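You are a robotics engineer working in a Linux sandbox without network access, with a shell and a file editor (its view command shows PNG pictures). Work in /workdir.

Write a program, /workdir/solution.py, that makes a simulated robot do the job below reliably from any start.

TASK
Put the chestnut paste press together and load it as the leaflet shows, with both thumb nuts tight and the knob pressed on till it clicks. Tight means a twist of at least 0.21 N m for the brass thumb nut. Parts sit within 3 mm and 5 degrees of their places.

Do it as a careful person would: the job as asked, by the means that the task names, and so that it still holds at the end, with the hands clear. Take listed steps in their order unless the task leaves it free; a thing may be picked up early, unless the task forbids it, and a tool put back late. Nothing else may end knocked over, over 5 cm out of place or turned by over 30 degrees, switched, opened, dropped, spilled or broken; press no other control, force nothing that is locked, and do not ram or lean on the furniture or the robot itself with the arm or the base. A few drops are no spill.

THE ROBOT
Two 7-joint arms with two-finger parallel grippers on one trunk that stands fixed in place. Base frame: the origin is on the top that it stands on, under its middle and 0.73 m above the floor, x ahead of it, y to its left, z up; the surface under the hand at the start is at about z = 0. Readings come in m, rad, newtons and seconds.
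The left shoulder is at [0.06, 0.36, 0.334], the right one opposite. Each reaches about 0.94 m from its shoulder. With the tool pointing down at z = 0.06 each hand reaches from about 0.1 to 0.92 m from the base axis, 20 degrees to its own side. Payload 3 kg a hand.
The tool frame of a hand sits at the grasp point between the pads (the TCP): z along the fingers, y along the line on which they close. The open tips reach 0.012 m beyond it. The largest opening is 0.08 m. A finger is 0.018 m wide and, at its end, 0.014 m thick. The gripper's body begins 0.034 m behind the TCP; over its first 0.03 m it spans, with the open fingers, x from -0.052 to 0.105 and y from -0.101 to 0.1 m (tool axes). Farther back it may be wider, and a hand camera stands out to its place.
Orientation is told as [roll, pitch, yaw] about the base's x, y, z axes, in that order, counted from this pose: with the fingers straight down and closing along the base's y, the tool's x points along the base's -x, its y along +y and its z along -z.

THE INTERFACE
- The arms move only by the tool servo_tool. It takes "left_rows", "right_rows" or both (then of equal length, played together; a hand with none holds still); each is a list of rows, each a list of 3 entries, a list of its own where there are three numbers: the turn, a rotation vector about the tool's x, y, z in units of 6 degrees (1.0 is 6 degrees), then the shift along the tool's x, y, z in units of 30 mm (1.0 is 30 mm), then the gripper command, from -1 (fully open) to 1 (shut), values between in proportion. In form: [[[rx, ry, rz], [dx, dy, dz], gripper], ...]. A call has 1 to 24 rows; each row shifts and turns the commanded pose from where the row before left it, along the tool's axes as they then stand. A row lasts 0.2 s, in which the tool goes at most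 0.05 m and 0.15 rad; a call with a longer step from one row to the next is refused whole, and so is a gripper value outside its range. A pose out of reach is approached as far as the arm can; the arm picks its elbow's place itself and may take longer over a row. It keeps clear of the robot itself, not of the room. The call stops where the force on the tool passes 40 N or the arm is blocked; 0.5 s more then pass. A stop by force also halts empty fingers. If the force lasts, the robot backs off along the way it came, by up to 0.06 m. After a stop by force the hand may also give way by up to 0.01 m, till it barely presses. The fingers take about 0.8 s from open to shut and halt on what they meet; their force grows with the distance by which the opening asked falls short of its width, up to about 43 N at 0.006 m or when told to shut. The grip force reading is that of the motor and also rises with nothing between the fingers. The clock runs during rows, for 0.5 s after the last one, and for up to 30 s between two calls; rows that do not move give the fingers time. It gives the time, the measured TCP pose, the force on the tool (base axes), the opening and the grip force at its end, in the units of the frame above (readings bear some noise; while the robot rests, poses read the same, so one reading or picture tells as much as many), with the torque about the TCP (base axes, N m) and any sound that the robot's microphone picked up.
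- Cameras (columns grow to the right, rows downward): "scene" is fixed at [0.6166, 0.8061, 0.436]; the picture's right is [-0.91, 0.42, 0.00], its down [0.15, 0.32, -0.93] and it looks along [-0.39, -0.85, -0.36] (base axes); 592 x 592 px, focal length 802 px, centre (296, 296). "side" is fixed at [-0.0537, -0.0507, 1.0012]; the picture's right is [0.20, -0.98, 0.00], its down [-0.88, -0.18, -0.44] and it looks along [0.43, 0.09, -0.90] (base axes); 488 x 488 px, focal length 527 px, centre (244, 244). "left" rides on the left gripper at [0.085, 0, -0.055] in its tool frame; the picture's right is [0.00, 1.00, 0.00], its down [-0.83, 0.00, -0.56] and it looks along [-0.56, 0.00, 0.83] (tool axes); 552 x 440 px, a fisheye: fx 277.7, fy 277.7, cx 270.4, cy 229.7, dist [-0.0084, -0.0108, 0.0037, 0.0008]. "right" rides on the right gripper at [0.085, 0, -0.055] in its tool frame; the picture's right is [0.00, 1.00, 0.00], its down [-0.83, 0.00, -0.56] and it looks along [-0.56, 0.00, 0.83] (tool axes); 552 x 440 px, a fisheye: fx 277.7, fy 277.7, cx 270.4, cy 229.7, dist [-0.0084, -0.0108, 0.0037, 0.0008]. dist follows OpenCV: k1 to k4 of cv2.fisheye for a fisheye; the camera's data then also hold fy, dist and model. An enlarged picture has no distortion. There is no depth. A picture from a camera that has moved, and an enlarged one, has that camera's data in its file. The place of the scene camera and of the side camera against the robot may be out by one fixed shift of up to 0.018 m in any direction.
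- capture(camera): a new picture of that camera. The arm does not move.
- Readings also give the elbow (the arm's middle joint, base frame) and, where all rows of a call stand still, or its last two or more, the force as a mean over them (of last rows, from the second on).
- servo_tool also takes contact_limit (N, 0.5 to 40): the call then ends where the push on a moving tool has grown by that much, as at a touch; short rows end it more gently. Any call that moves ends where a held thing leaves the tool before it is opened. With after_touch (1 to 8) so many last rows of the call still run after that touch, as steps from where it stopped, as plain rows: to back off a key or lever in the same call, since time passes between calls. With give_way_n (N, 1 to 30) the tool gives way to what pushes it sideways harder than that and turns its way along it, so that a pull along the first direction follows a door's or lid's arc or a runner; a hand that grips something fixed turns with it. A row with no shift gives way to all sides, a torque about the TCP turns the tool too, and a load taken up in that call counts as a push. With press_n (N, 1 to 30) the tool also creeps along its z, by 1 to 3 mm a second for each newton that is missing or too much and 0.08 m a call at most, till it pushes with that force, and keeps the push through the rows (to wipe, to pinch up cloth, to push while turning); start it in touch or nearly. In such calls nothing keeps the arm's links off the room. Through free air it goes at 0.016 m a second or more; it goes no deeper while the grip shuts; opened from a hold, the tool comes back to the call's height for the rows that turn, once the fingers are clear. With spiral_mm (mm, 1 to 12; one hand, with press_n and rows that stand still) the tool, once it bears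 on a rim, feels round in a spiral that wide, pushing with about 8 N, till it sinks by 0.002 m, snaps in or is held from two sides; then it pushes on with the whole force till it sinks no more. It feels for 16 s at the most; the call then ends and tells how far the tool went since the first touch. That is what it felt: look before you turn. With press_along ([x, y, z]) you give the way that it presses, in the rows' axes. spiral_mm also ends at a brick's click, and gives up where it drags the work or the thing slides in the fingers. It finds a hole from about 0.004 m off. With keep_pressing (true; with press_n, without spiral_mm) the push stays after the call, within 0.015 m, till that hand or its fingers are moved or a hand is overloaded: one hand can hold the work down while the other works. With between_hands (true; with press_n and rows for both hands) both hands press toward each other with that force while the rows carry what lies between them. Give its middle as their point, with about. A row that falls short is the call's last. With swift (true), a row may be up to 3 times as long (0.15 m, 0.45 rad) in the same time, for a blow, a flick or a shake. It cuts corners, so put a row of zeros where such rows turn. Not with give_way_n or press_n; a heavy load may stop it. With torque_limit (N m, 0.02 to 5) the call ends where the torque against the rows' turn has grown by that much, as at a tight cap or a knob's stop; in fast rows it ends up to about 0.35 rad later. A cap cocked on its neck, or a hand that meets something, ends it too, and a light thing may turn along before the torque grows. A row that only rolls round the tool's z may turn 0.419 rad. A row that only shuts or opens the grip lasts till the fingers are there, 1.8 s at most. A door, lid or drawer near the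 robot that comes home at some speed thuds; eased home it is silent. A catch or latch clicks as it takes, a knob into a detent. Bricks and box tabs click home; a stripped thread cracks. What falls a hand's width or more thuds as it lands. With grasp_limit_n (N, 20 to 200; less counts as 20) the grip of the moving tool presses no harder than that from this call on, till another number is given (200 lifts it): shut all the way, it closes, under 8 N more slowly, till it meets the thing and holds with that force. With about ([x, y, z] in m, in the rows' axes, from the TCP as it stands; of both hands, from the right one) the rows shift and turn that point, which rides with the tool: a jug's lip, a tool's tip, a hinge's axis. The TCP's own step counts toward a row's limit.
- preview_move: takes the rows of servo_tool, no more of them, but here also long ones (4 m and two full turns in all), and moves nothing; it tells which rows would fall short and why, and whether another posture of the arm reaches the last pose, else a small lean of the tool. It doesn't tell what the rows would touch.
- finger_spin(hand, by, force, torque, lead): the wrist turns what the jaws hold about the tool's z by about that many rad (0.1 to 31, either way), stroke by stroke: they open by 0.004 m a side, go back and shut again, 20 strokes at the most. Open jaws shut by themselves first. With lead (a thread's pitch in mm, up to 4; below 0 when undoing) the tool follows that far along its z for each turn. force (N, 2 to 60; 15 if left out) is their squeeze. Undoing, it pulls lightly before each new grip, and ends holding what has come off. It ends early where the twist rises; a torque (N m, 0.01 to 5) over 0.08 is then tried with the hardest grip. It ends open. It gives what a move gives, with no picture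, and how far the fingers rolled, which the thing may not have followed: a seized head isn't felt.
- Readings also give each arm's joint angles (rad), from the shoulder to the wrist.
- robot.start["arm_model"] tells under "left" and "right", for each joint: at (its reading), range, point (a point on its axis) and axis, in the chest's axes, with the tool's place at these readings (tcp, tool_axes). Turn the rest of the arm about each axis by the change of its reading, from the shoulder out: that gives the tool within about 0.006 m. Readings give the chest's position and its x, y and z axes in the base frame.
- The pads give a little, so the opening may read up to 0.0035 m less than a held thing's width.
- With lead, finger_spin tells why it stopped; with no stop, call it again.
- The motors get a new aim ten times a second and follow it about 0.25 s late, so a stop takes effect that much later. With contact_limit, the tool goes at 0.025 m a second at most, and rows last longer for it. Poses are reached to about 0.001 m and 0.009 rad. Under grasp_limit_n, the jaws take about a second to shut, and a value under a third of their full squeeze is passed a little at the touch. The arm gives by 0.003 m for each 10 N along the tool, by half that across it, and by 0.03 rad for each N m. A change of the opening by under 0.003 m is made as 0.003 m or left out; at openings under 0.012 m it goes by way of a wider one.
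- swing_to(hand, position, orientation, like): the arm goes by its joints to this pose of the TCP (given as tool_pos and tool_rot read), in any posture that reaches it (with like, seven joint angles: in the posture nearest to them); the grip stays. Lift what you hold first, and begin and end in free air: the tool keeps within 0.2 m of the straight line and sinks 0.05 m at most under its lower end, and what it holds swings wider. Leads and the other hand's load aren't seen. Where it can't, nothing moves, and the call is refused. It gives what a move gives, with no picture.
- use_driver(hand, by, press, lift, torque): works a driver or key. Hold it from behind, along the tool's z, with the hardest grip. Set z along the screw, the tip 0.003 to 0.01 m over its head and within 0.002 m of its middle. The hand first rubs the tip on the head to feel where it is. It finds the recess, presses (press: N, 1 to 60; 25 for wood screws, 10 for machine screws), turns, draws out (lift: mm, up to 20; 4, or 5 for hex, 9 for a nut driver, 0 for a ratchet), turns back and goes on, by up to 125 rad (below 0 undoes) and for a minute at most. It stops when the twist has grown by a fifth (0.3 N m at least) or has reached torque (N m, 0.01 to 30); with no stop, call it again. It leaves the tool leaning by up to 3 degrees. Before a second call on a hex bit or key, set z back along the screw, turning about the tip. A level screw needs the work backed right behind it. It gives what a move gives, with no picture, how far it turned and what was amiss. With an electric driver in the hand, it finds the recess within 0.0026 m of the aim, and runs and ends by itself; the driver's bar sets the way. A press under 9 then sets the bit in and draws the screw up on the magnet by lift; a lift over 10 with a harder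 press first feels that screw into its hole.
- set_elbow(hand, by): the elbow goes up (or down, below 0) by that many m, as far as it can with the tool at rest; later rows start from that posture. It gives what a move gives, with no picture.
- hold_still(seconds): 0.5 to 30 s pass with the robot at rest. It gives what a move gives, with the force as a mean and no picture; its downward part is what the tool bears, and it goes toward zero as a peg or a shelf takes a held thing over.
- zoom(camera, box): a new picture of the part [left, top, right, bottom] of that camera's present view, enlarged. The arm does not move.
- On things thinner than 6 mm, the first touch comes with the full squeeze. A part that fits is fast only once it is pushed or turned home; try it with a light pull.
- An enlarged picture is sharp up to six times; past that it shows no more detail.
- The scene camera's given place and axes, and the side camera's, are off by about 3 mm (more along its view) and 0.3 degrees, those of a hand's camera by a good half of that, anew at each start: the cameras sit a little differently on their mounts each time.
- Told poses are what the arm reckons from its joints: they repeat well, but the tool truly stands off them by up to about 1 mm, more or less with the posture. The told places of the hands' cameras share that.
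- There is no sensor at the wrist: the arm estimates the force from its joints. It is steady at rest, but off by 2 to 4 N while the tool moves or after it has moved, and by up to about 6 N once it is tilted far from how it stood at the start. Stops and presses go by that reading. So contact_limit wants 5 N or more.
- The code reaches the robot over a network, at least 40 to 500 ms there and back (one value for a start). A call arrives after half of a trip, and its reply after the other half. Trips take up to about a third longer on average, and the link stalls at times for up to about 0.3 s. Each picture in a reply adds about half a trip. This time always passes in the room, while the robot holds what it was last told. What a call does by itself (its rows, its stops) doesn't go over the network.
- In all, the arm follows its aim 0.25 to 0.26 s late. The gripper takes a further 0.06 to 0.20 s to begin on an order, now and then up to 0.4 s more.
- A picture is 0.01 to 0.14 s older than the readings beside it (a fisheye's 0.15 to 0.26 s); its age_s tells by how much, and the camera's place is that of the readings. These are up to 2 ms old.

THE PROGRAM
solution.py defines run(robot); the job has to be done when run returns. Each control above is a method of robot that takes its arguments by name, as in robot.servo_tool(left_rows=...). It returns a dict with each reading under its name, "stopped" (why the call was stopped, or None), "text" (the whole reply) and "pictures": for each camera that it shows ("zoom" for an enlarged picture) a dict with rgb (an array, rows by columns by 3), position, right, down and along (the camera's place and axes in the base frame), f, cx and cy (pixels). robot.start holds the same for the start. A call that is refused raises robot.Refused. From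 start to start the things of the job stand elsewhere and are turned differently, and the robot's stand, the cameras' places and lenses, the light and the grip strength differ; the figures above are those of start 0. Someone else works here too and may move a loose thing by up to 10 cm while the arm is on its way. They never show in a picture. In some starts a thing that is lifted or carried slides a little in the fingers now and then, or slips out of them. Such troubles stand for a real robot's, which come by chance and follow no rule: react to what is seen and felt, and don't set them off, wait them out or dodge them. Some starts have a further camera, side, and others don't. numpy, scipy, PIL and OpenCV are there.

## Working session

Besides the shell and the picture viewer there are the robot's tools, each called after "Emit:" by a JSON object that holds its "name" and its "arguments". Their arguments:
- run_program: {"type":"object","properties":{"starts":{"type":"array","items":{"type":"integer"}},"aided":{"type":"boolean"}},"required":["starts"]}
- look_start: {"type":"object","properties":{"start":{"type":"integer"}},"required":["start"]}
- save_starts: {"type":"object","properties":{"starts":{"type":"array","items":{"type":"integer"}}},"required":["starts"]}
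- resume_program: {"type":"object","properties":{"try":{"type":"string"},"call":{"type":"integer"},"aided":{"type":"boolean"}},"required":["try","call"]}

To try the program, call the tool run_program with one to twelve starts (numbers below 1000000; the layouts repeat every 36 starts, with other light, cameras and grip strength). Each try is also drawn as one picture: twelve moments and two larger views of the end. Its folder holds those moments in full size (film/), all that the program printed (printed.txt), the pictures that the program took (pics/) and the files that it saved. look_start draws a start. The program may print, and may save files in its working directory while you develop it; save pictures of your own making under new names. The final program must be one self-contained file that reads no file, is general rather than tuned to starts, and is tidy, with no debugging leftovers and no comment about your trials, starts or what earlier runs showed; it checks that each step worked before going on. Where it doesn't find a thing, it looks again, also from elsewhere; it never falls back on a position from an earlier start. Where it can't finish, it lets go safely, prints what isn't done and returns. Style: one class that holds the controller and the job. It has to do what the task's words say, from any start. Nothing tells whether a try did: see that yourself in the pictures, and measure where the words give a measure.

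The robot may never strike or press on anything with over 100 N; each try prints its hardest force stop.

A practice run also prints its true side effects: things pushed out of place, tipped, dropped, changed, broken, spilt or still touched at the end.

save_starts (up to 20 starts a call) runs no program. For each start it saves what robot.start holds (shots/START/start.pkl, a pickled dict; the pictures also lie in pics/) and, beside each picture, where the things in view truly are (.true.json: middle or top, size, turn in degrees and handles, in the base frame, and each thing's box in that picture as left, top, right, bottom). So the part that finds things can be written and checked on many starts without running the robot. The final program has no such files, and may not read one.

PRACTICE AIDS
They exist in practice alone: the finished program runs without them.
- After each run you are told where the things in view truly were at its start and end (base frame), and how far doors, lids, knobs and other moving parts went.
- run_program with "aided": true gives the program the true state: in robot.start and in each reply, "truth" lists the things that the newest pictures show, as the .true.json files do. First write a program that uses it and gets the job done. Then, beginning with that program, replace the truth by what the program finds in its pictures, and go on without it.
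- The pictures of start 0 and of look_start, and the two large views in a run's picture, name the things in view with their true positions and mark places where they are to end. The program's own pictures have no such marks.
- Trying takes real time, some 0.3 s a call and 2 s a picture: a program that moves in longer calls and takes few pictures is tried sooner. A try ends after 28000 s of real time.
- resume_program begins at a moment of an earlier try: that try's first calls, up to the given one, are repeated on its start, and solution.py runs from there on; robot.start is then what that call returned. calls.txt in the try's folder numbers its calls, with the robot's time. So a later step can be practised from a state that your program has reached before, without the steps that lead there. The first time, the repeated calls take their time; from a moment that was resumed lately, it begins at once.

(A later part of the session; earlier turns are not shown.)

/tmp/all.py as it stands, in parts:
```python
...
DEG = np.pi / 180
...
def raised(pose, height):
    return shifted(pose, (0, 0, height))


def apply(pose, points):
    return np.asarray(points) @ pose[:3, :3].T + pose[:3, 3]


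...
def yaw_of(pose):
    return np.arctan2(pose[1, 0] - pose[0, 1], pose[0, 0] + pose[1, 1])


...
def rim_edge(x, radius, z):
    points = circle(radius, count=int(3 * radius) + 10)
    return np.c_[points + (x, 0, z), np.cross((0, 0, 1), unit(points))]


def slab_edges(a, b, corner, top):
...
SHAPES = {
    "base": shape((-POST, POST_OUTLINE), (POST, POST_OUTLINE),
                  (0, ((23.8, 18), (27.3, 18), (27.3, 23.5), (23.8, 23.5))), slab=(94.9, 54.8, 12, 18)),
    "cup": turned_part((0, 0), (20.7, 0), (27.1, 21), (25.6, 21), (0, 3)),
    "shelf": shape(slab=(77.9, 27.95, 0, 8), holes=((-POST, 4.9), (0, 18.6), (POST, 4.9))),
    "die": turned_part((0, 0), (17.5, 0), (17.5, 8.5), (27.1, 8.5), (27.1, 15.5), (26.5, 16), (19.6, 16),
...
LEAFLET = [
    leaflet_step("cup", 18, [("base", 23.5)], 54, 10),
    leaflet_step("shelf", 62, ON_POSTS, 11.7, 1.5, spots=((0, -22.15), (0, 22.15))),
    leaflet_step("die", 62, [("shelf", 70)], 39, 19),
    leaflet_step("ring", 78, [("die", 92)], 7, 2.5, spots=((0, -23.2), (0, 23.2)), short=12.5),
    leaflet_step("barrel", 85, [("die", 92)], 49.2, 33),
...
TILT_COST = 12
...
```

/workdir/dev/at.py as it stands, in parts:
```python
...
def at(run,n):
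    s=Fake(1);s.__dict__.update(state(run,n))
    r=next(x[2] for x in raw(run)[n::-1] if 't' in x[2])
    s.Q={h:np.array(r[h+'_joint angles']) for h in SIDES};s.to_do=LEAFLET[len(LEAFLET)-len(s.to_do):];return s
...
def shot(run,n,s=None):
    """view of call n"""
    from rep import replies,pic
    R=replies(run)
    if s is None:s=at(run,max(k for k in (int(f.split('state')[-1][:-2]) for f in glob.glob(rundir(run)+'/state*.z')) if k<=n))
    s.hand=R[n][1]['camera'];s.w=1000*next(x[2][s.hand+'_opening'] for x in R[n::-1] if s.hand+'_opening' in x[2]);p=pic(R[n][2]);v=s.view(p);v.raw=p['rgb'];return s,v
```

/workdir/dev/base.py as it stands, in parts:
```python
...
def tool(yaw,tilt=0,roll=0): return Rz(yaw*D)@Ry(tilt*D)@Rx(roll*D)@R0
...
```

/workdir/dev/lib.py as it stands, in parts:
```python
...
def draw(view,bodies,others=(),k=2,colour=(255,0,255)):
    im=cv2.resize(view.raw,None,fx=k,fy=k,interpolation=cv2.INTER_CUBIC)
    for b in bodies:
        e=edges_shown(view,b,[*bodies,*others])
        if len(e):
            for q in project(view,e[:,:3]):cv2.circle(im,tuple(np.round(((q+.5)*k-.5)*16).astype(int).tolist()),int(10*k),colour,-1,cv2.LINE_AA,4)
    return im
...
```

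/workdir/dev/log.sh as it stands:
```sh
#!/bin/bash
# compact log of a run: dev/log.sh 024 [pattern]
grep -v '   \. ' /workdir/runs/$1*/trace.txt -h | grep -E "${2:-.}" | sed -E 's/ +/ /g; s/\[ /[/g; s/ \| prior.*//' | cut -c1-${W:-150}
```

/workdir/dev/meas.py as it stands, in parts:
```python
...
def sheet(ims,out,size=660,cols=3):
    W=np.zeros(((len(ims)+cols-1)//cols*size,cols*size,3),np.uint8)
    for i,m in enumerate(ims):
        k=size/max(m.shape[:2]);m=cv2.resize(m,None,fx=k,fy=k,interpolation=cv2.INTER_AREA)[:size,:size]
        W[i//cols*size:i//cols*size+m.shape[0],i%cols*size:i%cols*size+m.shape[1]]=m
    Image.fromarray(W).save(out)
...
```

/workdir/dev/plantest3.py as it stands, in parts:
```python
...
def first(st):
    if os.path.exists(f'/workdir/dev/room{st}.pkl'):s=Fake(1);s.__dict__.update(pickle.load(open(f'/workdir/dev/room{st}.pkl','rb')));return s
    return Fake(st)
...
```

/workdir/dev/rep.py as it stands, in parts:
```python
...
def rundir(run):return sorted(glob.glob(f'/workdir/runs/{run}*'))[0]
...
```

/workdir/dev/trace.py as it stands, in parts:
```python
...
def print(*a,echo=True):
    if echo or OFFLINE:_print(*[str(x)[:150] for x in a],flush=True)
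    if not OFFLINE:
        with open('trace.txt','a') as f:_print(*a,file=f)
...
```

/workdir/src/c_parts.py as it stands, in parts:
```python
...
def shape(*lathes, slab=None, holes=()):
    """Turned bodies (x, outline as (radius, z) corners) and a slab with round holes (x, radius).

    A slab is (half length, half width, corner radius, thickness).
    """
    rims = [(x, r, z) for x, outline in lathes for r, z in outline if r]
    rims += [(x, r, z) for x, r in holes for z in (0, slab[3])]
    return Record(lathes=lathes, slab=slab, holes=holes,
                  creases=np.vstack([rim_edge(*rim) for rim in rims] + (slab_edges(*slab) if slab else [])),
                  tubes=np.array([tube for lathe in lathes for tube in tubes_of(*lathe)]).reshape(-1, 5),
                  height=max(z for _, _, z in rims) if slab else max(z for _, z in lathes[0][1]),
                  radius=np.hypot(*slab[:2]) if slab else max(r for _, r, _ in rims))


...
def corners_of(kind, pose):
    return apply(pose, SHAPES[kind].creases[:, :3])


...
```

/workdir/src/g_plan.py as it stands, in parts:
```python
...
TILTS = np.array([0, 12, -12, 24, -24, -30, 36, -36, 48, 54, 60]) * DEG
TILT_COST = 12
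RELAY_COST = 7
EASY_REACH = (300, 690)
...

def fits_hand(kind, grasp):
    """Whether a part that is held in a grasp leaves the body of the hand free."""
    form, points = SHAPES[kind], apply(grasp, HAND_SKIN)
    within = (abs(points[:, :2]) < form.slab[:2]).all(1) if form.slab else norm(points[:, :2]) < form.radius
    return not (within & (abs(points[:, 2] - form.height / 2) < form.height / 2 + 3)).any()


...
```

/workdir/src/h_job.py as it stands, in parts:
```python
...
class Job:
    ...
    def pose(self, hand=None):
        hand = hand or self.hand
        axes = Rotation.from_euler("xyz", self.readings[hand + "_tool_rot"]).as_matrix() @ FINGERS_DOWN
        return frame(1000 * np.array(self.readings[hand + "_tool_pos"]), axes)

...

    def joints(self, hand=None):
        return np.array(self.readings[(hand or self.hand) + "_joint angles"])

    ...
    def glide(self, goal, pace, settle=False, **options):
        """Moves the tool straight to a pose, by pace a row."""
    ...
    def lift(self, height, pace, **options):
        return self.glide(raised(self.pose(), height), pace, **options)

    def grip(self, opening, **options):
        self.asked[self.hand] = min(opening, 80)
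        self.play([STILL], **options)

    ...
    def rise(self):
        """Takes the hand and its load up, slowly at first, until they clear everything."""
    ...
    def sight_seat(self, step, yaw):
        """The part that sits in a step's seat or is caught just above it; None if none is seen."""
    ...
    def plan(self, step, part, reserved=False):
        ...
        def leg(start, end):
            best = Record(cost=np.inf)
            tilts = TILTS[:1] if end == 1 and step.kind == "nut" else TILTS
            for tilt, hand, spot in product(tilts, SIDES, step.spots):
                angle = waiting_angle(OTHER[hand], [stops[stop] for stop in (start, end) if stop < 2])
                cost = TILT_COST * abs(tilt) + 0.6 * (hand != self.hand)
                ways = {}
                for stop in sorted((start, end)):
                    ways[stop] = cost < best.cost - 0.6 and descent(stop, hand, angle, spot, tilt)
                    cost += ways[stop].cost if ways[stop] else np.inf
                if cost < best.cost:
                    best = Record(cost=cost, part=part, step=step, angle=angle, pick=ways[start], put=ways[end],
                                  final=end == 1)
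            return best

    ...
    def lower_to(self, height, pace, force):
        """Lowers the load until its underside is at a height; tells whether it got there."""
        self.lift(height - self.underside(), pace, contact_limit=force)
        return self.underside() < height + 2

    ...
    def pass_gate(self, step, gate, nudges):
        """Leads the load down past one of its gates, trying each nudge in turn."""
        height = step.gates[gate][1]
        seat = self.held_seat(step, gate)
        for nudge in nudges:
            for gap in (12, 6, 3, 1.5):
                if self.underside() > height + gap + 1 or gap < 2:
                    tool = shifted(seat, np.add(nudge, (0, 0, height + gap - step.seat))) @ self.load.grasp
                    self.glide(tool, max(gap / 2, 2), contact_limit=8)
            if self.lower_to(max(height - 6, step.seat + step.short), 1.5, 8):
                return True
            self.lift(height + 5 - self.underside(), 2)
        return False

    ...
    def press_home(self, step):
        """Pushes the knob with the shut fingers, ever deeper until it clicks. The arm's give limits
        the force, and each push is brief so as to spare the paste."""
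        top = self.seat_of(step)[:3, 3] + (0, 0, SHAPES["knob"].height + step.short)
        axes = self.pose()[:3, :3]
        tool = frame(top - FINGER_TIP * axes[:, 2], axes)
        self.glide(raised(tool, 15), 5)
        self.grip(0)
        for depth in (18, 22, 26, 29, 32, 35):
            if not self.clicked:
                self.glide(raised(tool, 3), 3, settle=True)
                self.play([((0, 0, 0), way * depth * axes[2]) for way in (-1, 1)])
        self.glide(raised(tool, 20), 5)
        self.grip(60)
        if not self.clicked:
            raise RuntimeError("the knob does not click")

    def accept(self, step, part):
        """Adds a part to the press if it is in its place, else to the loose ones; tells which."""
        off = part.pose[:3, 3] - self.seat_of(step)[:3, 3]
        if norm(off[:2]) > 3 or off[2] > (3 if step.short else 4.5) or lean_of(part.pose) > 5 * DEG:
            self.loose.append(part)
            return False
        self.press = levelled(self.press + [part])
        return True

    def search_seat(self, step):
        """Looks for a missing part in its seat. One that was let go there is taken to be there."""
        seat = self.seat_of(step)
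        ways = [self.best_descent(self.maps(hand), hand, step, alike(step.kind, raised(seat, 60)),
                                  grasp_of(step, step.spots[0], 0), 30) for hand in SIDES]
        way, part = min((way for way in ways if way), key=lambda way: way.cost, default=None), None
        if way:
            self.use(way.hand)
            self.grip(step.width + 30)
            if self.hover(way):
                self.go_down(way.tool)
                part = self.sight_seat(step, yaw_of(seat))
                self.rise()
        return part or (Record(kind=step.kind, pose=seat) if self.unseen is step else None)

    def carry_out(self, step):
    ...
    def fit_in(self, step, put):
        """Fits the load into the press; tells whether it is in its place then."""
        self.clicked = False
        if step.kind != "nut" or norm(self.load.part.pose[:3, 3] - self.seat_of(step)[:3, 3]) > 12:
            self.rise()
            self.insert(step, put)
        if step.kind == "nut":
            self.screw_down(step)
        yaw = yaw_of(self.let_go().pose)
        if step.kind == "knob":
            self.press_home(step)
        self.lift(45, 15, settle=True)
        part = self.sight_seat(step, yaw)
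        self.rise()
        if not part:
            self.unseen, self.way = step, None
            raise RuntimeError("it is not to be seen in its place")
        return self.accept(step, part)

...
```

```bash
cd /workdir && dev/e <<'EOF'
sub('C','''    return Record(lathes=lathes, slab=slab, holes=holes,
                  creases=np.vstack([rim_edge(*rim) for rim in rims] + (slab_edges(*slab) if slab else [])),
''','''    creases = np.vstack([rim_edge(*rim) for rim in rims] + (slab_edges(*slab) if slab else []))
    poles = [(x, 0, z) for x, outline in lathes for r, z in outline if not r]
    return Record(lathes=lathes, slab=slab, holes=holes, creases=creases, corners=np.vstack([creases[:, :3], *poles]),
''')
sub('C','''    return apply(pose, SHAPES[kind].creases[:, :3])''','''    return apply(pose, SHAPES[kind].corners)''')
sub('G','''TILT_COST = 12
''','')
sub('G','''def fits_hand(''','''def tilt_cost(tilt, at_press):
    """A hand that is tilted far sees badly how its load stands over the press."""
    return 12 * abs(tilt) + 55 * max(abs(tilt) - 12 * DEG, 0) * at_press


def fits_hand(''')
sub('H','''cost = TILT_COST * abs(tilt) + 0.6''','''cost = tilt_cost(tilt, end == 1) + 0.6''')
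sub('H','''    def joints(self, hand=None):''','''    def bearing(self):
        """The upward force on the tool."""
        return self.readings[self.hand + "_contact_force"][2]

    def joints(self, hand=None):''')
sub('H','''            if self.lower_to(max(height - 6, step.seat + step.short), 1.5, 8):
''','''            free = self.bearing()
            if self.lower_to(max(height - 7, step.seat + max(step.short, 1)), 1.5, 8) and self.bearing() < free + 4:
''')
sub('H','''        self.glide(raised(tool, 20), 5)
        self.grip(60)
        if not self.clicked:
            raise RuntimeError("the knob does not click")
''','''        self.glide(raised(tool, 20), 5)
        self.grip(60)
        self.lift(45, 15, settle=True)
        if not self.clicked:
            raise RuntimeError("the knob does not click")

    def inspect(self, step, yaw):
        """The part in a step's seat, as the hand sees it from above; a knob is pressed home first."""
        part = self.sight_seat(step, yaw)
        if part and step.kind == "knob" and not self.clicked and part.pose[2, 3] < step.seat + 6:
            self.press_home(step)
            part = self.sight_seat(step, yaw)
        self.rise()
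        return part
''')
sub('H','''                part = self.sight_seat(step, yaw_of(seat))
                self.rise()
        return part or (Record(kind=step.kind, pose=seat) if self.unseen is step else None)
''','''                part = self.inspect(step, yaw_of(seat))
        if not part and self.unseen is step and (self.clicked or step.kind != "knob"):
            return Record(kind=step.kind, pose=seat)
        return part
''')
sub('H','''        if step.kind == "knob":
            self.press_home(step)
        self.lift(45, 15, settle=True)
        part = self.sight_seat(step, yaw)
        self.rise()
''','''        self.lift(45, 15, settle=True)
        part = self.inspect(step, yaw)
''')
EOF
grep -h "SEAT" runs/03[1-9]*/trace.txt runs/04*/trace.txt | awk '{k[$4]=k[$4]" "$6} END{for(i in k)print i,k[i]}'; ls dev/room*.pkl; cat dev/par.sh
```

```text
paste  0.30 0.50 0.47 0.28 0.49 0.67 0.55 0.30
barrel  0.47 0.39 0.40 0.49 0.44 0.37 0.45 0.34
shelf  0.86 0.89 0.85 0.89 0.88 0.88 0.84 0.88 0.87
nut  0.65 0.64 0.73 0.72 0.69 0.66 0.69 0.64 0.73 0.70 0.71
die  0.73 0.72 0.77 0.57 0.75 0.85 0.78 0.74 0.46
piston  0.75 0.51 0.74 0.38 0.66 0.65 0.61 0.54
bush  0.75 0.75 0.81 0.77 0.79 0.73
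ring  0.68 0.83 0.85 0.81 0.84 0.83 0.82 0.81
knob  0.61 0.63 0.65 0.63
cup  0.41 0.51 0.46 0.53 0.38 0.57 0.43 0.42 0.42 0.39
bar  0.74 0.77 0.80 0.75 0.78 0.81 0.81
sleeve  0.73 0.62 0.67 0.71 0.63 0.70 0.55 0.73 0.70 0.73 0.66 0.69 0.51 0.63 0.47 0.54
dev/room10.pkl
dev/room11.pkl
dev/room3.pkl
dev/room4.pkl
dev/room5.pkl
dev/room6.pkl
dev/room7.pkl
dev/room8.pkl
dev/room9.pkl
#!/bin/bash
export OMP_NUM_THREADS=1 OPENBLAS_NUM_THREADS=1
cd /workdir/dev; python3 $1 $2 > /tmp/a.txt 2>&1 & python3 $1 $3 > /tmp/b.txt 2>&1; wait; cat /tmp/a.txt /tmp/b.txt
```

```bash
cd /workdir && cat > dev/falseseat.py <<'EOF'
from plantest3 import *
import re
for run in sys.argv[1:]:
    L=[(int(m[1]),m[2]) for m in (re.match(r'#(\d+) \S+ SEAT (\w+)',l) for l in open(rundir(run)+'/trace.txt')) if m]
    S=sorted(int(f.split('state')[-1][:-2]) for f in glob.glob(rundir(run)+'/state*.z'));out=[]
    for i,(n,k) in enumerate(L[:-1]):
        s=at(run,min(x for x in S if x>=n));s,v=shot(run,n,s);s.look_at=lambda p:v
        step=s.to_do[0] if k!='bush' else LEAFLET[-1]
        if step.at:continue
        import lib
        p=s.sight_seat(step,yaw_of(s.press[0].pose))
        out.append(f"{step.kind} "+('-' if not p else '%.2f(%.0f)'%(p.support,p.pose[2,3]-step.seat)))
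    print(run,', '.join(out))
EOF
dev/par.sh falseseat.py "042_start11 043_start13" "043_start10 034_start3"
```

```text
042_start11 shelf -, die -, ring 0.40(-0), barrel -, paste 0.29(10), piston -, bar -, bush 0.24(17), knob -, knob -
043_start13 shelf -, die -, ring 0.25(0), barrel -, paste 0.27(11), piston 0.20(2), bar -, bush 0.25(15), knob -, knob -
043_start10 shelf -, die -, ring 0.28(-0), barrel 0.22(1), paste 0.27(12), piston -, bar -, bush 0.19(12), knob -
034_start3 shelf -, die -, ring 0.28(-0), barrel 0.20(1), paste 0.21(11), piston 0.21(0), bar -, bush 0.23(22), knob -, knob -
```

```bash
cd /workdir && dev/e <<'EOF'
sub('H','''        part = caught if caught.support > 1.2 * home.support + 0.03 else home
        return part if part.support > 0.18 else None
''','''        least = SEAT_SUPPORTS.get(step.kind, 0.3)
        if caught.support > max(1.2 * home.support + 0.03, least + 0.12):
            return caught
        return home if home.support > least else None
''')
sub('H','''DRAG_OPENING = 48
''','''SEAT_SUPPORTS = {"cup": 0.25, "ring": 0.45, "barrel": 0.25, "paste": 0.2}
DRAG_OPENING = 48
''')
EOF
dev/par.sh falseseat.py "042_start11 043_start13" "043_start10 034_start3"; dev/par.sh plantest3.py "3 4 5 10" "6 7 8 9"
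```

```text
042_start11 shelf -, die -, ring -, barrel -, paste -, piston -, bar -, bush -, knob -, knob -
043_start13 shelf -, die -, ring -, barrel -, paste -, piston -, bar -, bush -, knob -, knob -
043_start10 shelf -, die -, ring -, barrel -, paste -, piston -, bar -, bush -, knob -
034_start3 shelf -, die -, ring -, barrel -, paste -, piston -, bar -, bush -, knob -, knob -
3: shelf l30 3+1R [211], 22s
4: die l24 1+1R [121], nut l30 6+2R [222], 39s
5: cup l12 2+1R [121], piston r30 3+1R [211], 35s
10: sleeve l0 1+1R [11], bush l36 4+1R [11], knob l30 3+1R [221], 49s
6: shelf l36 3+1R [211], sleeve l0 2+1R [211], 47s
7: 20s
8: bar l24 2+1R [11], nut l36 3+1R [221], 45s
9: die r0 12+2 [111], 22s
```

Emit:
{"name": "run_program", "arguments": {"starts": [0,2,4,5], "aided": true}}

```text
start 0: the program ran to its end; ended at 1317 s after 684 calls; force stops 0; side effects: none; picture: runs/044_start0/film.png
truly, at the start (base frame, m): press base middle [0.181, 0.006, 0.089], turned 140.0 degrees; catch cup middle [0.152, -0.158, 0.01], turned -56.0 degrees; barrel shelf middle [0.269, 0.281, 0.019], turned -13.0 degrees; perforated die middle [0.302, 0.167, 0.015], turned 177.0 degrees; red seal ring middle [0.314, -0.142, 0.004], turned -94.0 degrees; clear barrel middle [0.398, 0.026, 0.025], turned 164.0 degrees; chestnut paste roll middle [0.417, 0.106, 0.018], turned 11.0 degrees; piston middle [0.206, -0.3, 0.043], turned 98.0 degrees; long sleeve middle [0.446, 0.323, 0.053], turned -121.0 degrees; long sleeve middle [0.418, 0.275, 0.053], turned -121.0 degrees; top bar middle [0.289, 0.365, 0.02], turned -13.0 degrees; guide bush middle [0.433, -0.175, 0.009], turned 98.0 degrees; brass thumb nut middle [0.38, -0.273, 0.007], turned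 87.0 degrees; brass thumb nut middle [0.425, -0.343, 0.007], turned -160.0 degrees; round knob middle [0.461, -0.23, 0.013], turned -99.0 degrees; press leaflet middle [0.595, 0.109, 0.133], turned -88.0 degrees
truly, at the end (base frame, m): press base middle [0.181, 0.006, 0.089], turned 140.0 degrees; catch cup middle [0.182, 0.006, 0.028], turned -95.0 degrees; barrel shelf middle [0.181, 0.006, 0.066], turned 140.0 degrees; perforated die middle [0.181, 0.007, 0.077], turned -113.0 degrees; red seal ring middle [0.181, 0.007, 0.081], turned -154.0 degrees; clear barrel middle [0.181, 0.007, 0.11], turned 175.0 degrees; chestnut paste roll middle [0.181, 0.007, 0.109], turned -19.0 degrees; piston middle [0.181, 0.006, 0.169], turned 108.0 degrees; long sleeve middle [0.229, -0.033, 0.111], turned 20.0 degrees; long sleeve middle [0.133, 0.046, 0.111], turned -81.0 degrees; top bar middle [0.181, 0.006, 0.157], turned 140.0 degrees; guide bush middle [0.181, 0.006, 0.161], turned 88.0 degrees; brass thumb nut middle [0.229, -0.034, 0.169], turned -2.0 degrees; brass thumb nut middle [0.133, 0.045, 0.169], turned -99.0 degrees; round knob middle [0.181, 0.006, 0.215], turned -20.0 degrees
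truly, parts that move: window sash turns from 0 (shut) to 80 (open) degrees: 0 at the start, 0 to 0 on the way, 0 at the end

start 2: the program ran to its end; ended at 1905 s after 902 calls; force stops 0; side effects: none; picture: runs/044_start2/film.png
truly, at the start (base frame, m): press base middle [0.334, 0.104, 0.089], turned 24.0 degrees; catch cup middle [0.125, 0.074, 0.01], turned 121.0 degrees; barrel shelf middle [0.273, 0.251, 0.019], turned 0.0 degrees; perforated die middle [0.204, -0.035, 0.015], turned 1.0 degrees; red seal ring middle [0.078, -0.192, 0.004], turned -175.0 degrees; clear barrel middle [0.316, -0.103, 0.025], turned 19.0 degrees; chestnut paste roll middle [0.464, -0.138, 0.021], turned -153.0 degrees; piston middle [0.438, -0.277, 0.043], turned -98.0 degrees; long sleeve middle [0.416, 0.291, 0.053], turned -68.0 degrees; long sleeve middle [0.437, 0.239, 0.053], turned -68.0 degrees; top bar middle [0.273, 0.337, 0.02], turned 0.0 degrees; guide bush middle [0.228, -0.129, 0.009], turned 155.0 degrees; brass thumb nut middle [0.576, -0.246, 0.007], turned 100.0 degrees; brass thumb nut middle [0.402, -0.06, 0.007], turned 175.0 degrees; round knob middle [0.321, -0.314, 0.013], turned 62.0 degrees; press leaflet middle [0.597, 0.126, 0.133], turned -89.0 degrees
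truly, at the end (base frame, m): press base middle [0.334, 0.104, 0.089], turned 23.0 degrees; catch cup middle [0.333, 0.103, 0.028], turned -110.0 degrees; barrel shelf middle [0.335, 0.104, 0.066], turned -157.0 degrees; perforated die middle [0.335, 0.104, 0.077], turned -36.0 degrees; red seal ring middle [0.335, 0.104, 0.081], turned 128.0 degrees; clear barrel middle [0.334, 0.103, 0.11], turned 2.0 degrees; chestnut paste roll middle [0.333, 0.104, 0.109], turned 174.0 degrees; piston middle [0.335, 0.103, 0.169], turned 58.0 degrees; long sleeve middle [0.391, 0.127, 0.111], turned -123.0 degrees; long sleeve middle [0.276, 0.079, 0.111], turned -32.0 degrees; top bar middle [0.334, 0.103, 0.157], turned -157.0 degrees; guide bush middle [0.335, 0.102, 0.161], turned -171.0 degrees; brass thumb nut middle [0.391, 0.128, 0.169], turned -171.0 degrees; brass thumb nut middle [0.277, 0.079, 0.169], turned 105.0 degrees; round knob middle [0.335, 0.103, 0.215], turned 96.0 degrees
truly, parts that move: window sash turns from 0 (shut) to 80 (open) degrees: 0 at the start, 0 to 0 on the way, 0 at the end
paste: the paste is not where it was
nut: the fingers have lost the nut

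start 4: the program ran to its end; ended at 1453 s after 786 calls; force stops 0; side effects: none; picture: runs/044_start4/film.png
truly, at the start (base frame, m): press base middle [0.35, -0.002, 0.089], turned 124.0 degrees; catch cup middle [0.167, -0.013, 0.01], turned -8.0 degrees; barrel shelf middle [0.236, 0.189, 0.019], turned 8.0 degrees; perforated die middle [0.3, -0.443, 0.015], turned -78.0 degrees; red seal ring middle [0.326, -0.275, 0.004], turned -160.0 degrees; clear barrel middle [0.266, -0.176, 0.025], turned 16.0 degrees; chestnut paste roll middle [0.251, -0.336, 0.018], turned 110.0 degrees; piston middle [0.186, -0.27, 0.043], turned 106.0 degrees; long sleeve middle [0.382, 0.236, 0.053], turned -113.0 degrees; long sleeve middle [0.36, 0.185, 0.053], turned -113.0 degrees; top bar middle [0.224, 0.274, 0.02], turned 8.0 degrees; guide bush middle [0.523, -0.443, 0.009], turned -168.0 degrees; brass thumb nut middle [0.539, -0.273, 0.007], turned -114.0 degrees; brass thumb nut middle [0.02, -0.228, 0.007], turned 10.0 degrees; round knob middle [0.433, -0.258, 0.013], turned 42.0 degrees; press leaflet middle [0.59, 0.007, 0.133], turned -88.0 degrees
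truly, at the end (base frame, m): press base middle [0.35, -0.003, 0.089], turned 123.0 degrees; catch cup middle [0.35, -0.002, 0.028], turned 76.0 degrees; barrel shelf middle [0.35, -0.003, 0.066], turned 123.0 degrees; perforated die middle [0.35, -0.003, 0.077], turned -94.0 degrees; red seal ring middle [0.349, -0.003, 0.081], turned 164.0 degrees; clear barrel middle [0.349, -0.002, 0.11], turned 99.0 degrees; chestnut paste roll middle [0.35, -0.003, 0.109], turned -96.0 degrees; piston middle [0.35, -0.003, 0.169], turned 90.0 degrees; long sleeve middle [0.316, 0.05, 0.111], turned -154.0 degrees; long sleeve middle [0.384, -0.054, 0.111], turned 4.0 degrees; top bar middle [0.35, -0.002, 0.157], turned 124.0 degrees; guide bush middle [0.35, -0.003, 0.161], turned -124.0 degrees; brass thumb nut middle [0.384, -0.054, 0.169], turned -109.0 degrees; brass thumb nut middle [0.316, 0.049, 0.169], turned 106.0 degrees; round knob middle [0.35, -0.003, 0.215], turned -14.0 degrees
truly, parts that move: window sash turns from 0 (shut) to 80 (open) degrees: 0 at the start, 0 to 0 on the way, 0 at the end

start 5: the program ran to its end; ended at 2511 s after 1335 calls; force stops 0; side effects: none; picture: runs/044_start5/film.png
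truly, at the start (base frame, m): press base middle [0.309, -0.114, 0.089], turned -88.0 degrees; catch cup middle [0.262, -0.416, 0.01], turned 125.0 degrees; barrel shelf middle [0.242, 0.073, 0.019], turned 22.0 degrees; perforated die middle [0.427, -0.197, 0.015], turned 178.0 degrees; red seal ring middle [0.309, -0.31, 0.004], turned 128.0 degrees; clear barrel middle [0.507, -0.382, 0.025], turned -1.0 degrees; chestnut paste roll middle [0.192, -0.059, 0.018], turned -72.0 degrees; piston middle [0.16, -0.525, 0.043], turned -111.0 degrees; long sleeve middle [0.366, 0.194, 0.053], turned -86.0 degrees; long sleeve middle [0.37, 0.138, 0.053], turned -86.0 degrees; top bar middle [0.209, 0.153, 0.02], turned 22.0 degrees; guide bush middle [0.171, -0.196, 0.009], turned 67.0 degrees; brass thumb nut middle [0.08, -0.114, 0.007], turned 100.0 degrees; brass thumb nut middle [0.24, -0.253, 0.007], turned 78.0 degrees; round knob middle [0.375, -0.437, 0.013], turned 64.0 degrees; press leaflet middle [0.582, -0.076, 0.133], turned -87.0 degrees
truly, at the end (base frame, m): press base middle [0.308, -0.114, 0.089], turned -88.0 degrees; catch cup middle [0.309, -0.114, 0.028], turned 71.0 degrees; barrel shelf middle [0.309, -0.114, 0.066], turned -88.0 degrees; perforated die middle [0.308, -0.113, 0.077], turned 40.0 degrees; red seal ring middle [0.309, -0.113, 0.081], turned -130.0 degrees; clear barrel middle [0.308, -0.113, 0.11], turned -87.0 degrees; chestnut paste roll middle [0.307, -0.113, 0.109], turned -176.0 degrees; piston middle [0.308, -0.114, 0.169], turned 9.0 degrees; long sleeve middle [0.306, -0.053, 0.111], turned -163.0 degrees; long sleeve middle [0.311, -0.176, 0.111], turned -114.0 degrees; top bar middle [0.309, -0.114, 0.157],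 turned 92.0 degrees; guide bush middle [0.309, -0.113, 0.161], turned 88.0 degrees; brass thumb nut middle [0.306, -0.052, 0.169], turned 58.0 degrees; brass thumb nut middle [0.311, -0.176, 0.169], turned 60.0 degrees; round knob middle [0.308, -0.114, 0.215], turned 126.0 degrees
paste: it is not to be seen in its place
piston: the piston does not go in
nut: the nut is not where it was
knob: it is not to be seen in its place
knob: no hand can bring it to its place
knob: no hand can bring it to its place
knob: no hand can bring it to its place
knob: no hand can bring it to its place
knob: no hand can bring it to its place
knob: no hand can bring it to its place
knob: no hand can bring it to its place
knob: the knob is not where it was
Not done: knob
```

```bash
cd /workdir; W=130 dev/log.sh 044_start2 "PLAN|HOVER|REFUSED|SURVEY|^[a-zN]" | sed -n '7,$p';  W=140 dev/log.sh 044_start5 "PLAN|SEAT|HOVER|REFUSED|SURVEY|^[a-zN]" | sed -n '12,60p'
```

```text
#203 438s PLAN barrel cost 2.8 left tilt 0 pick 0.7 put 2.1 cpu 1
#234 494s PLAN paste cost 2.0 left tilt 0 pick 0.7 put 1.3 cpu 1
paste: the paste is not where it was
#274 559s SURVEY cpu 28 base [333.4 103.6] 25 bar(273,336):0.67 paste(460,-141,L12):0.73 bush(228,-130):0.87 nut(575,-247):0.81 nu
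#274 559s PLAN paste cost 2.8 right tilt 12 pick 0.7 put 2.1 cpu 1
#312 655s PLAN piston cost 1.9 right tilt 0 pick 1.2 put 0.7 cpu 1
#342 712s PLAN sleeve cost 4.2 right tilt 0 pick 0.8 put 3.4 cpu 1
#342 712s PLAN sleeve cost 4.1 right tilt 0 pick 0.7 put 3.4 cpu 1
#374 776s PLAN sleeve cost 4.2 right tilt 0 pick 0.8 put 3.3 cpu 2
#406 837s PLAN bar cost 2.2 right tilt 0 pick 0.7 put 1.5 cpu 0
#444 912s PLAN bush cost 3.9 left tilt 0 pick 0.7 put 2.6 cpu 1
#487 998s PLAN nut cost 3.5 right tilt 0 pick 0.7 put 2.2 cpu 1
#487 998s PLAN nut cost 3.1 left tilt 0 pick 0.7 put 2.4 cpu 1
#590 1218s PLAN nut cost 3.4 right tilt 0 pick 0.7 put 2.1 cpu 1
nut: the fingers have lost the nut
#763 1570s SURVEY cpu 56 base [333.8 102.7] 23 knob(321,-316):0.76
#771 1615s PLAN nut cost 4.8 left tilt 0 pick 1.8 put 2.4 cpu 1
#862 1825s PLAN knob cost 1.8 left tilt 0 pick 0.7 put 1.1 cpu 1
#236 427s SEAT barrel sup 0.40 off [-0.2 -0.1 0.2] ERR barrel [-2.3 0.2 0.3] lean 0.6/0
#237 430s PLAN paste cost 2.2 left tilt 0 pick 0.9 put 0.7 cpu 1
#278 497s SEAT paste NONE
paste: it is not to be seen in its place
#337 601s SURVEY cpu 72 base [309. -113.5] 92 bar(210,154):0.72 bush(171,-195):0.90 nut(240,-252):0.81 nut(81,-112):0.78 knob(375,-436):0.81
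#345 641s SEAT paste NONE
#346 644s PLAN piston cost 19.2 right tilt 30 pick 3.1 put 0.8 RELAY[360. 30.] cpu 6
#373 703s PLAN piston cost 2.1 left tilt 0 pick 0.8 put 0.7 cpu 1
piston: the piston does not go in
#500 896s SURVEY cpu 26 base [309.1 -113.4] 92 bar(210,154):0.71 bush(171,-195):0.90 nut(80,-112):0.79 nut(240,-252):0.78 knob(375,-436):0.8
#500 896s PLAN piston cost 2.2 right tilt 0 pick 0.7 put 1.5 cpu 1
#580 1036s SEAT piston sup 0.38 off [-0.2 0.4 0.6] ERR piston [-4. 0. 1.1] lean 0.6/0
#580 1036s PLAN sleeve cost 5.2 left tilt 0 pick 1.2 put 3.3 cpu 2
#580 1036s PLAN sleeve cost 5.7 left tilt 0 pick 1.8 put 3.3 cpu 2
#616 1100s SEAT sleeve sup 0.67 off [0.4 0.5 -0.8] ERR sleeve [-0.1 -0.7 -0.8] lean 0.2/0
#617 1103s PLAN sleeve cost 5.0 right tilt 0 pick 0.7 put 3.8 cpu 2
#653 1166s SEAT sleeve sup 0.80 off [0.3 0. -0.3] ERR sleeve [-0.6 -0.2 -0.3] lean 0.2/0
#654 1169s PLAN bar cost 3.2 right tilt 0 pick 0.7 put 2.6 cpu 0
#691 1224s SEAT bar sup 0.83 off [0.3 0.4 0.9] ERR bar [-0.2 0.2 0.9] lean 0.3/0 dyaw -0.2
#692 1227s PLAN bush cost 4.6 left tilt 0 pick 0.7 put 3.3 cpu 1
#768 1344s SEAT bush sup 0.75 off [-0.5 0.2 -0.8] ERR bush [0.1 0.2 -0.8] lean 0.3/0
#769 1347s PLAN nut cost 5.9 left tilt 0 pick 3.8 put 2.1 cpu 1
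#769 1347s PLAN nut cost 3.5 left tilt 0 pick 1.4 put 2.1 cpu 1
#866 1527s SEAT nut sup 0.68 off [0.4 0.2 -0.7] ERR nut [-0.7 -0.4 -0.7] lean 0.2/0
#867 1529s PLAN nut cost 5.4 left tilt 0 pick 3.8 put 1.6 cpu 1
nut: the nut is not where it was
#910 1592s SURVEY cpu 18 base [308.9 -113.2] 92 nut(37,-165):0.76 knob(375,-436):0.81
#910 1592s PLAN nut cost 5.6 left tilt 0 pick 3.4 put 1.6 cpu 1
#1015 1810s SEAT nut sup 0.68 off [0.2 0. -0.2] ERR nut [-0.1 0.6 -0.2] lean 0.0/0
#1016 1812s PLAN knob cost 4.4 right tilt 0 pick 2.5 put 1.4 cpu 1
#1058 1880s SEAT knob sup 0.65 off [-0.2 -1.7 -0.1] ERR knob [-0.8 -0.5 -0.6] lean 1.5/0
#1066 1893s SEAT knob NONE
knob: it is not to be seen in its place
#1095 1930s SURVEY cpu 24 base [309. -113.1] 92 knob(692,-549,L61):0.56
#1095 1930s PLAN knob cost inf cpu 1
#1095 1930s PLAN ROOM None cpu 113
knob: no hand can bring it to its place
#1124 1998s SURVEY cpu 25 base [308.9 -113.3] 92 knob(693,-513,L60):0.46
#1124 1998s PLAN knob cost inf cpu 1
#1124 1998s PLAN ROOM None cpu 110
knob: no hand can bring it to its place
#1153 2065s SURVEY cpu 25 base [308.9 -113. ] 92 knob(693,-545,L59):0.44
#1153 2065s PLAN knob cost inf cpu 1
#1153 2065s PLAN ROOM None cpu 112
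knob: no hand can bring it to its place
#1182 2132s SURVEY cpu 24 base [308.9 -113.1] 92 knob(692,-521,L60):0.59
#1182 2132s PLAN knob cost inf cpu 1
#1182 2132s PLAN ROOM None cpu 112
knob: no hand can bring it to its place
```

```bash
cd /workdir && sed -n '/^#200 /,/^#400 /p' runs/044_start5/trace.txt | grep -E "LOAD|PRESS|SEAT|PART" | sed -E 's/ +/ /g; s/\| prior.*//' | cut -c1-170; sed -n '/^#692 /,/^#768 /p' runs/044_start5/trace.txt | grep -E "LOAD|PRESS|SEAT|lower_to" | sed -E 's/ +/ /g; s/\| prior.*//' | cut -c1-150;  dev/py <<'EOF'
from plantest3 import *
ims=[]
for n,m in((236,237),(278,237),(345,346),(580,580),(1058,1016),(1066,1016)):
    try:s=at('044_start5',m)
    except: s=None
    s,v=shot('044_start5',n,s)
    ims.append(draw(v,s.press) if n<1000 else v.raw)
sheet(ims,500,3)
EOF
```

```text
#201 366s SEAT ring sup 0.76 off [ 0.3 1. -0.6] ERR ring [-0.7 -0.4 -1.1] lean 0.4/0
#211 387s PART barrel moved [0.8 0.6 0. ] like 0.58 ERR barrel [-1.6 0.1 -0. ] lean 0.3/0
#214 392s PART barrel moved [-0.2 -1. 0. ] like 0.40 ERR barrel [-0.6 -0.6 0. ] lean 0.5/0
#222 407s LOAD barrel change [-0.4 -0.1 1.1] [-0.1 0.2 -0. ] sup 0.41 ERR barrel [-1.1 0.1 -0.9] lean 0.7/0 
#222 407s PRESS 8 moved [ 0.3 1. -1.3] -0.2 sup 0.83 ERR die [ 0.3 0.3 -1.5] lean 0.1/0 REL [-1.4 -0.1 -0.7]
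#225 411s LOAD barrel change [ 0.1 -0. -0.1] [-0. -0.1 -0. ] sup 0.44 ERR barrel [-1. -0.4 -0.8] lean 0.1/0 
#225 411s PRESS 3 moved [-0.3 -0.5 -0.1] -0.1 sup 0.85 ERR die [-0.1 -0.1 -1.6] lean 0.2/0 REL [-0.9 -0.2 -0.8]
#236 427s SEAT barrel sup 0.40 off [-0.2 -0.1 0.2] ERR barrel [-2.3 0.2 0.3] lean 0.6/0
#246 450s PART paste moved [-0.2 -0.4 0. ] like 0.70 ERR paste [ 0.1 1. -0.5] lean 0.8/0
#249 454s PART paste moved [-0.8 -1.1 0. ] like 0.40 ERR paste [ 1.1 0.1 -0.5] lean 1.0/0
#263 475s LOAD paste change [ 0.6 -0. 1.5] [-0. -0.3 -0. ] sup 0.56 ERR paste [ 0.7 -0.2 -0.7] lean 1.0/1 
#263 475s PRESS 8 moved [ 0.6 -0.6 -1.5] 0.2 sup 0.69 ERR barrel [-0.7 2.4 -1.5] lean 0.2/0 REL [ 1.4 -2.6 -0.8]
#266 479s LOAD paste change [ 0.8 0. -0.3] [ 0. -0.3 0. ] sup 0.42 ERR paste [ 0.7 -0.9 -0.1] lean 0.6/1 
#266 479s PRESS 3 moved [-0.7 0.1 0.1] -0.0 sup 0.50 ERR barrel [-0.9 2.3 -1.4] lean 0.2/0 REL [ 1.6 -3.2 -1.2]
#278 497s SEAT paste NONE
#345 641s SEAT paste NONE
#354 666s PART piston moved [-0.1 0. 0. ] like 0.63 ERR piston [-0.2 -1.5 -0.7] lean 0.2/0
#357 672s PART piston moved [-0.7 -0.2 0. ] like 0.58 ERR piston [-0.4 -0.8 -0.8] lean 0.2/0
#368 692s LOAD piston change [-0.1 0.4 0.4] [ 0.3 -0.2 -0.2] sup 0.58 ERR piston [-0.7 0. -0.9] lean 0.7/1 
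#382 721s PART piston moved [ 1.1 0.8 -0.3] like 0.66 ERR piston [-0.7 0.3 -0.5] lean 0.1/0
#385 726s PART piston moved [-0.9 -0.3 0. ] like 0.43 ERR piston [-1.2 -0.6 -0.5] lean 0.2/0
#393 738s LOAD piston change [-0.7 0.2 1. ] [ 0.2 -0.1 0. ] sup 0.61 ERR piston [-1.2 -0.4 -0.8] lean 0.2/0 
#393 738s PRESS 8 moved [-0.7 -1.1 -2. ] -0.0 sup 0.69 ERR barrel [ 2.8 2.5 -2.2] lean 0.1/0 REL [-4. -2.9 -1.4]
#396 743s LOAD piston change [ 0. -0. 0.] [-0. 0. -0.] sup 0.61 ERR piston [-1.9 -0.7 -0.9] lean 0.2/0 
#396 743s PRESS 3 moved [-0.4 -0.1 -0.2] -0.0 sup 0.60 ERR barrel [ 2.4 2.3 -2.5] lean 0.0/0 REL [-4.3 -3. -1.6]
#715 1266s LOAD bush change [-0.3 0. 0.7] [ 0.1 0.3 -0. ] sup 0.64 ERR bush [-0.4 -0.7 -1.6] lean 0.4/0 
#715 1266s PRESS 8 moved [ 0.1 -1.2 -0.5] 0.2 sup 0.74 ERR piston [ 2. 1.2 -0. ] lean 0.2/0 REL [-2.5 -1.9 1.6]
#717 1270s LOAD bush change [-0. -0.1 0.1] [ 0.1 0.1 -0. ] sup 0.64 ERR bush [-1. -0.4 -0.8] lean 0.2/0 
#717 1270s PRESS 3 moved [-0.2 0.6 -0.5] 0.1 sup 0.58 ERR piston [ 1.7 1. -0.5] lean 0.2/0 REL [-2.7 -1.3 0.3]
#722 1278s . l lower_to<pass_gate [ 310.4 -111.1 229.3] u=204.4 w=28.1 F [-1.8 0.2 1.6] 
#724 1281s . l lower_to<pass_gate [ 310.5 -111.6 222.5] u=197.6 w=28.1 F [-1.9 -1. 4.8] 
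#728 1286s LOAD bush change [0. 0. 0.] [ 0. 0. -0.] sup 0.65 ERR bush [-0.7 -0.7 -1.2] lean 0.2/0 
#728 1286s PRESS 3 moved [0.2 0.1 0.2] 0.2 sup 0.59 ERR piston [ 1.6 0.4 -0.3] lean 0.3/0 REL [-2.4 -1.1 0.9]
#733 1295s . l lower_to<pass_gate [ 310.9 -111.7 230.4] u=205.5 w=28.1 F [-2. -0.1 0.1] 
#735 1298s . l lower_to<pass_gate [ 310.2 -111.5 223.7] u=198.8 w=28.1 F [-0.9 -0.1 2. ] STOP the force on the tool changed by as much as was asked; t
#739 1304s . l lower_to<pass_gate [ 311.1 -111.4 222.5] u=197.6 w=28.1 F [-1.2 0.5 3.8] 
#742 1309s . l lower_to<pass_gate [ 309.6 -111.1 222.3] u=197.4 w=28.1 F [-0.9 -0.9 4.6] 
#745 1314s . l lower_to<pass_gate [ 308.9 -112.3 220.2] u=195.3 w=28.1 F [-1.3 -0.5 1.3] 
#750 1321s . l lower_to<pass_gate [ 309.8 -114.1 186. ] u=161.1 w=28.1 F [-1.4 0.2 0.5] STOP the force on the tool changed by as much as was asked; th
#754 1326s . l lower_to<pass_gate [ 310.6 -113. 186.1] u=161.2 w=28.1 F [-1.8 0.4 0. ] STOP the force on the tool changed by as much as was asked; the
#758 1332s . l lower_to<pass_gate [ 308.3 -112.7 186. ] u=161.1 w=28.1 F [-1.1 -0.4 0.1] STOP the force on the tool changed by as much as was asked; t
#762 1338s . l lower_to<pass_gate [ 308.1 -114.5 181. ] u=156.1 w=28.1 F [-0.4 -0.9 -0.3] 
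#764 1340s . l lower_to<slide_home [ 306.8 -115.1 181. ] u=156.1 w=28.1 F [ 0. 0.3 -0.6] 
#768 1344s SEAT bush sup 0.75 off [-0.5 0.2 -0.8] ERR bush [ 0.1 0.2 -0.8] lean 0.3/0
```

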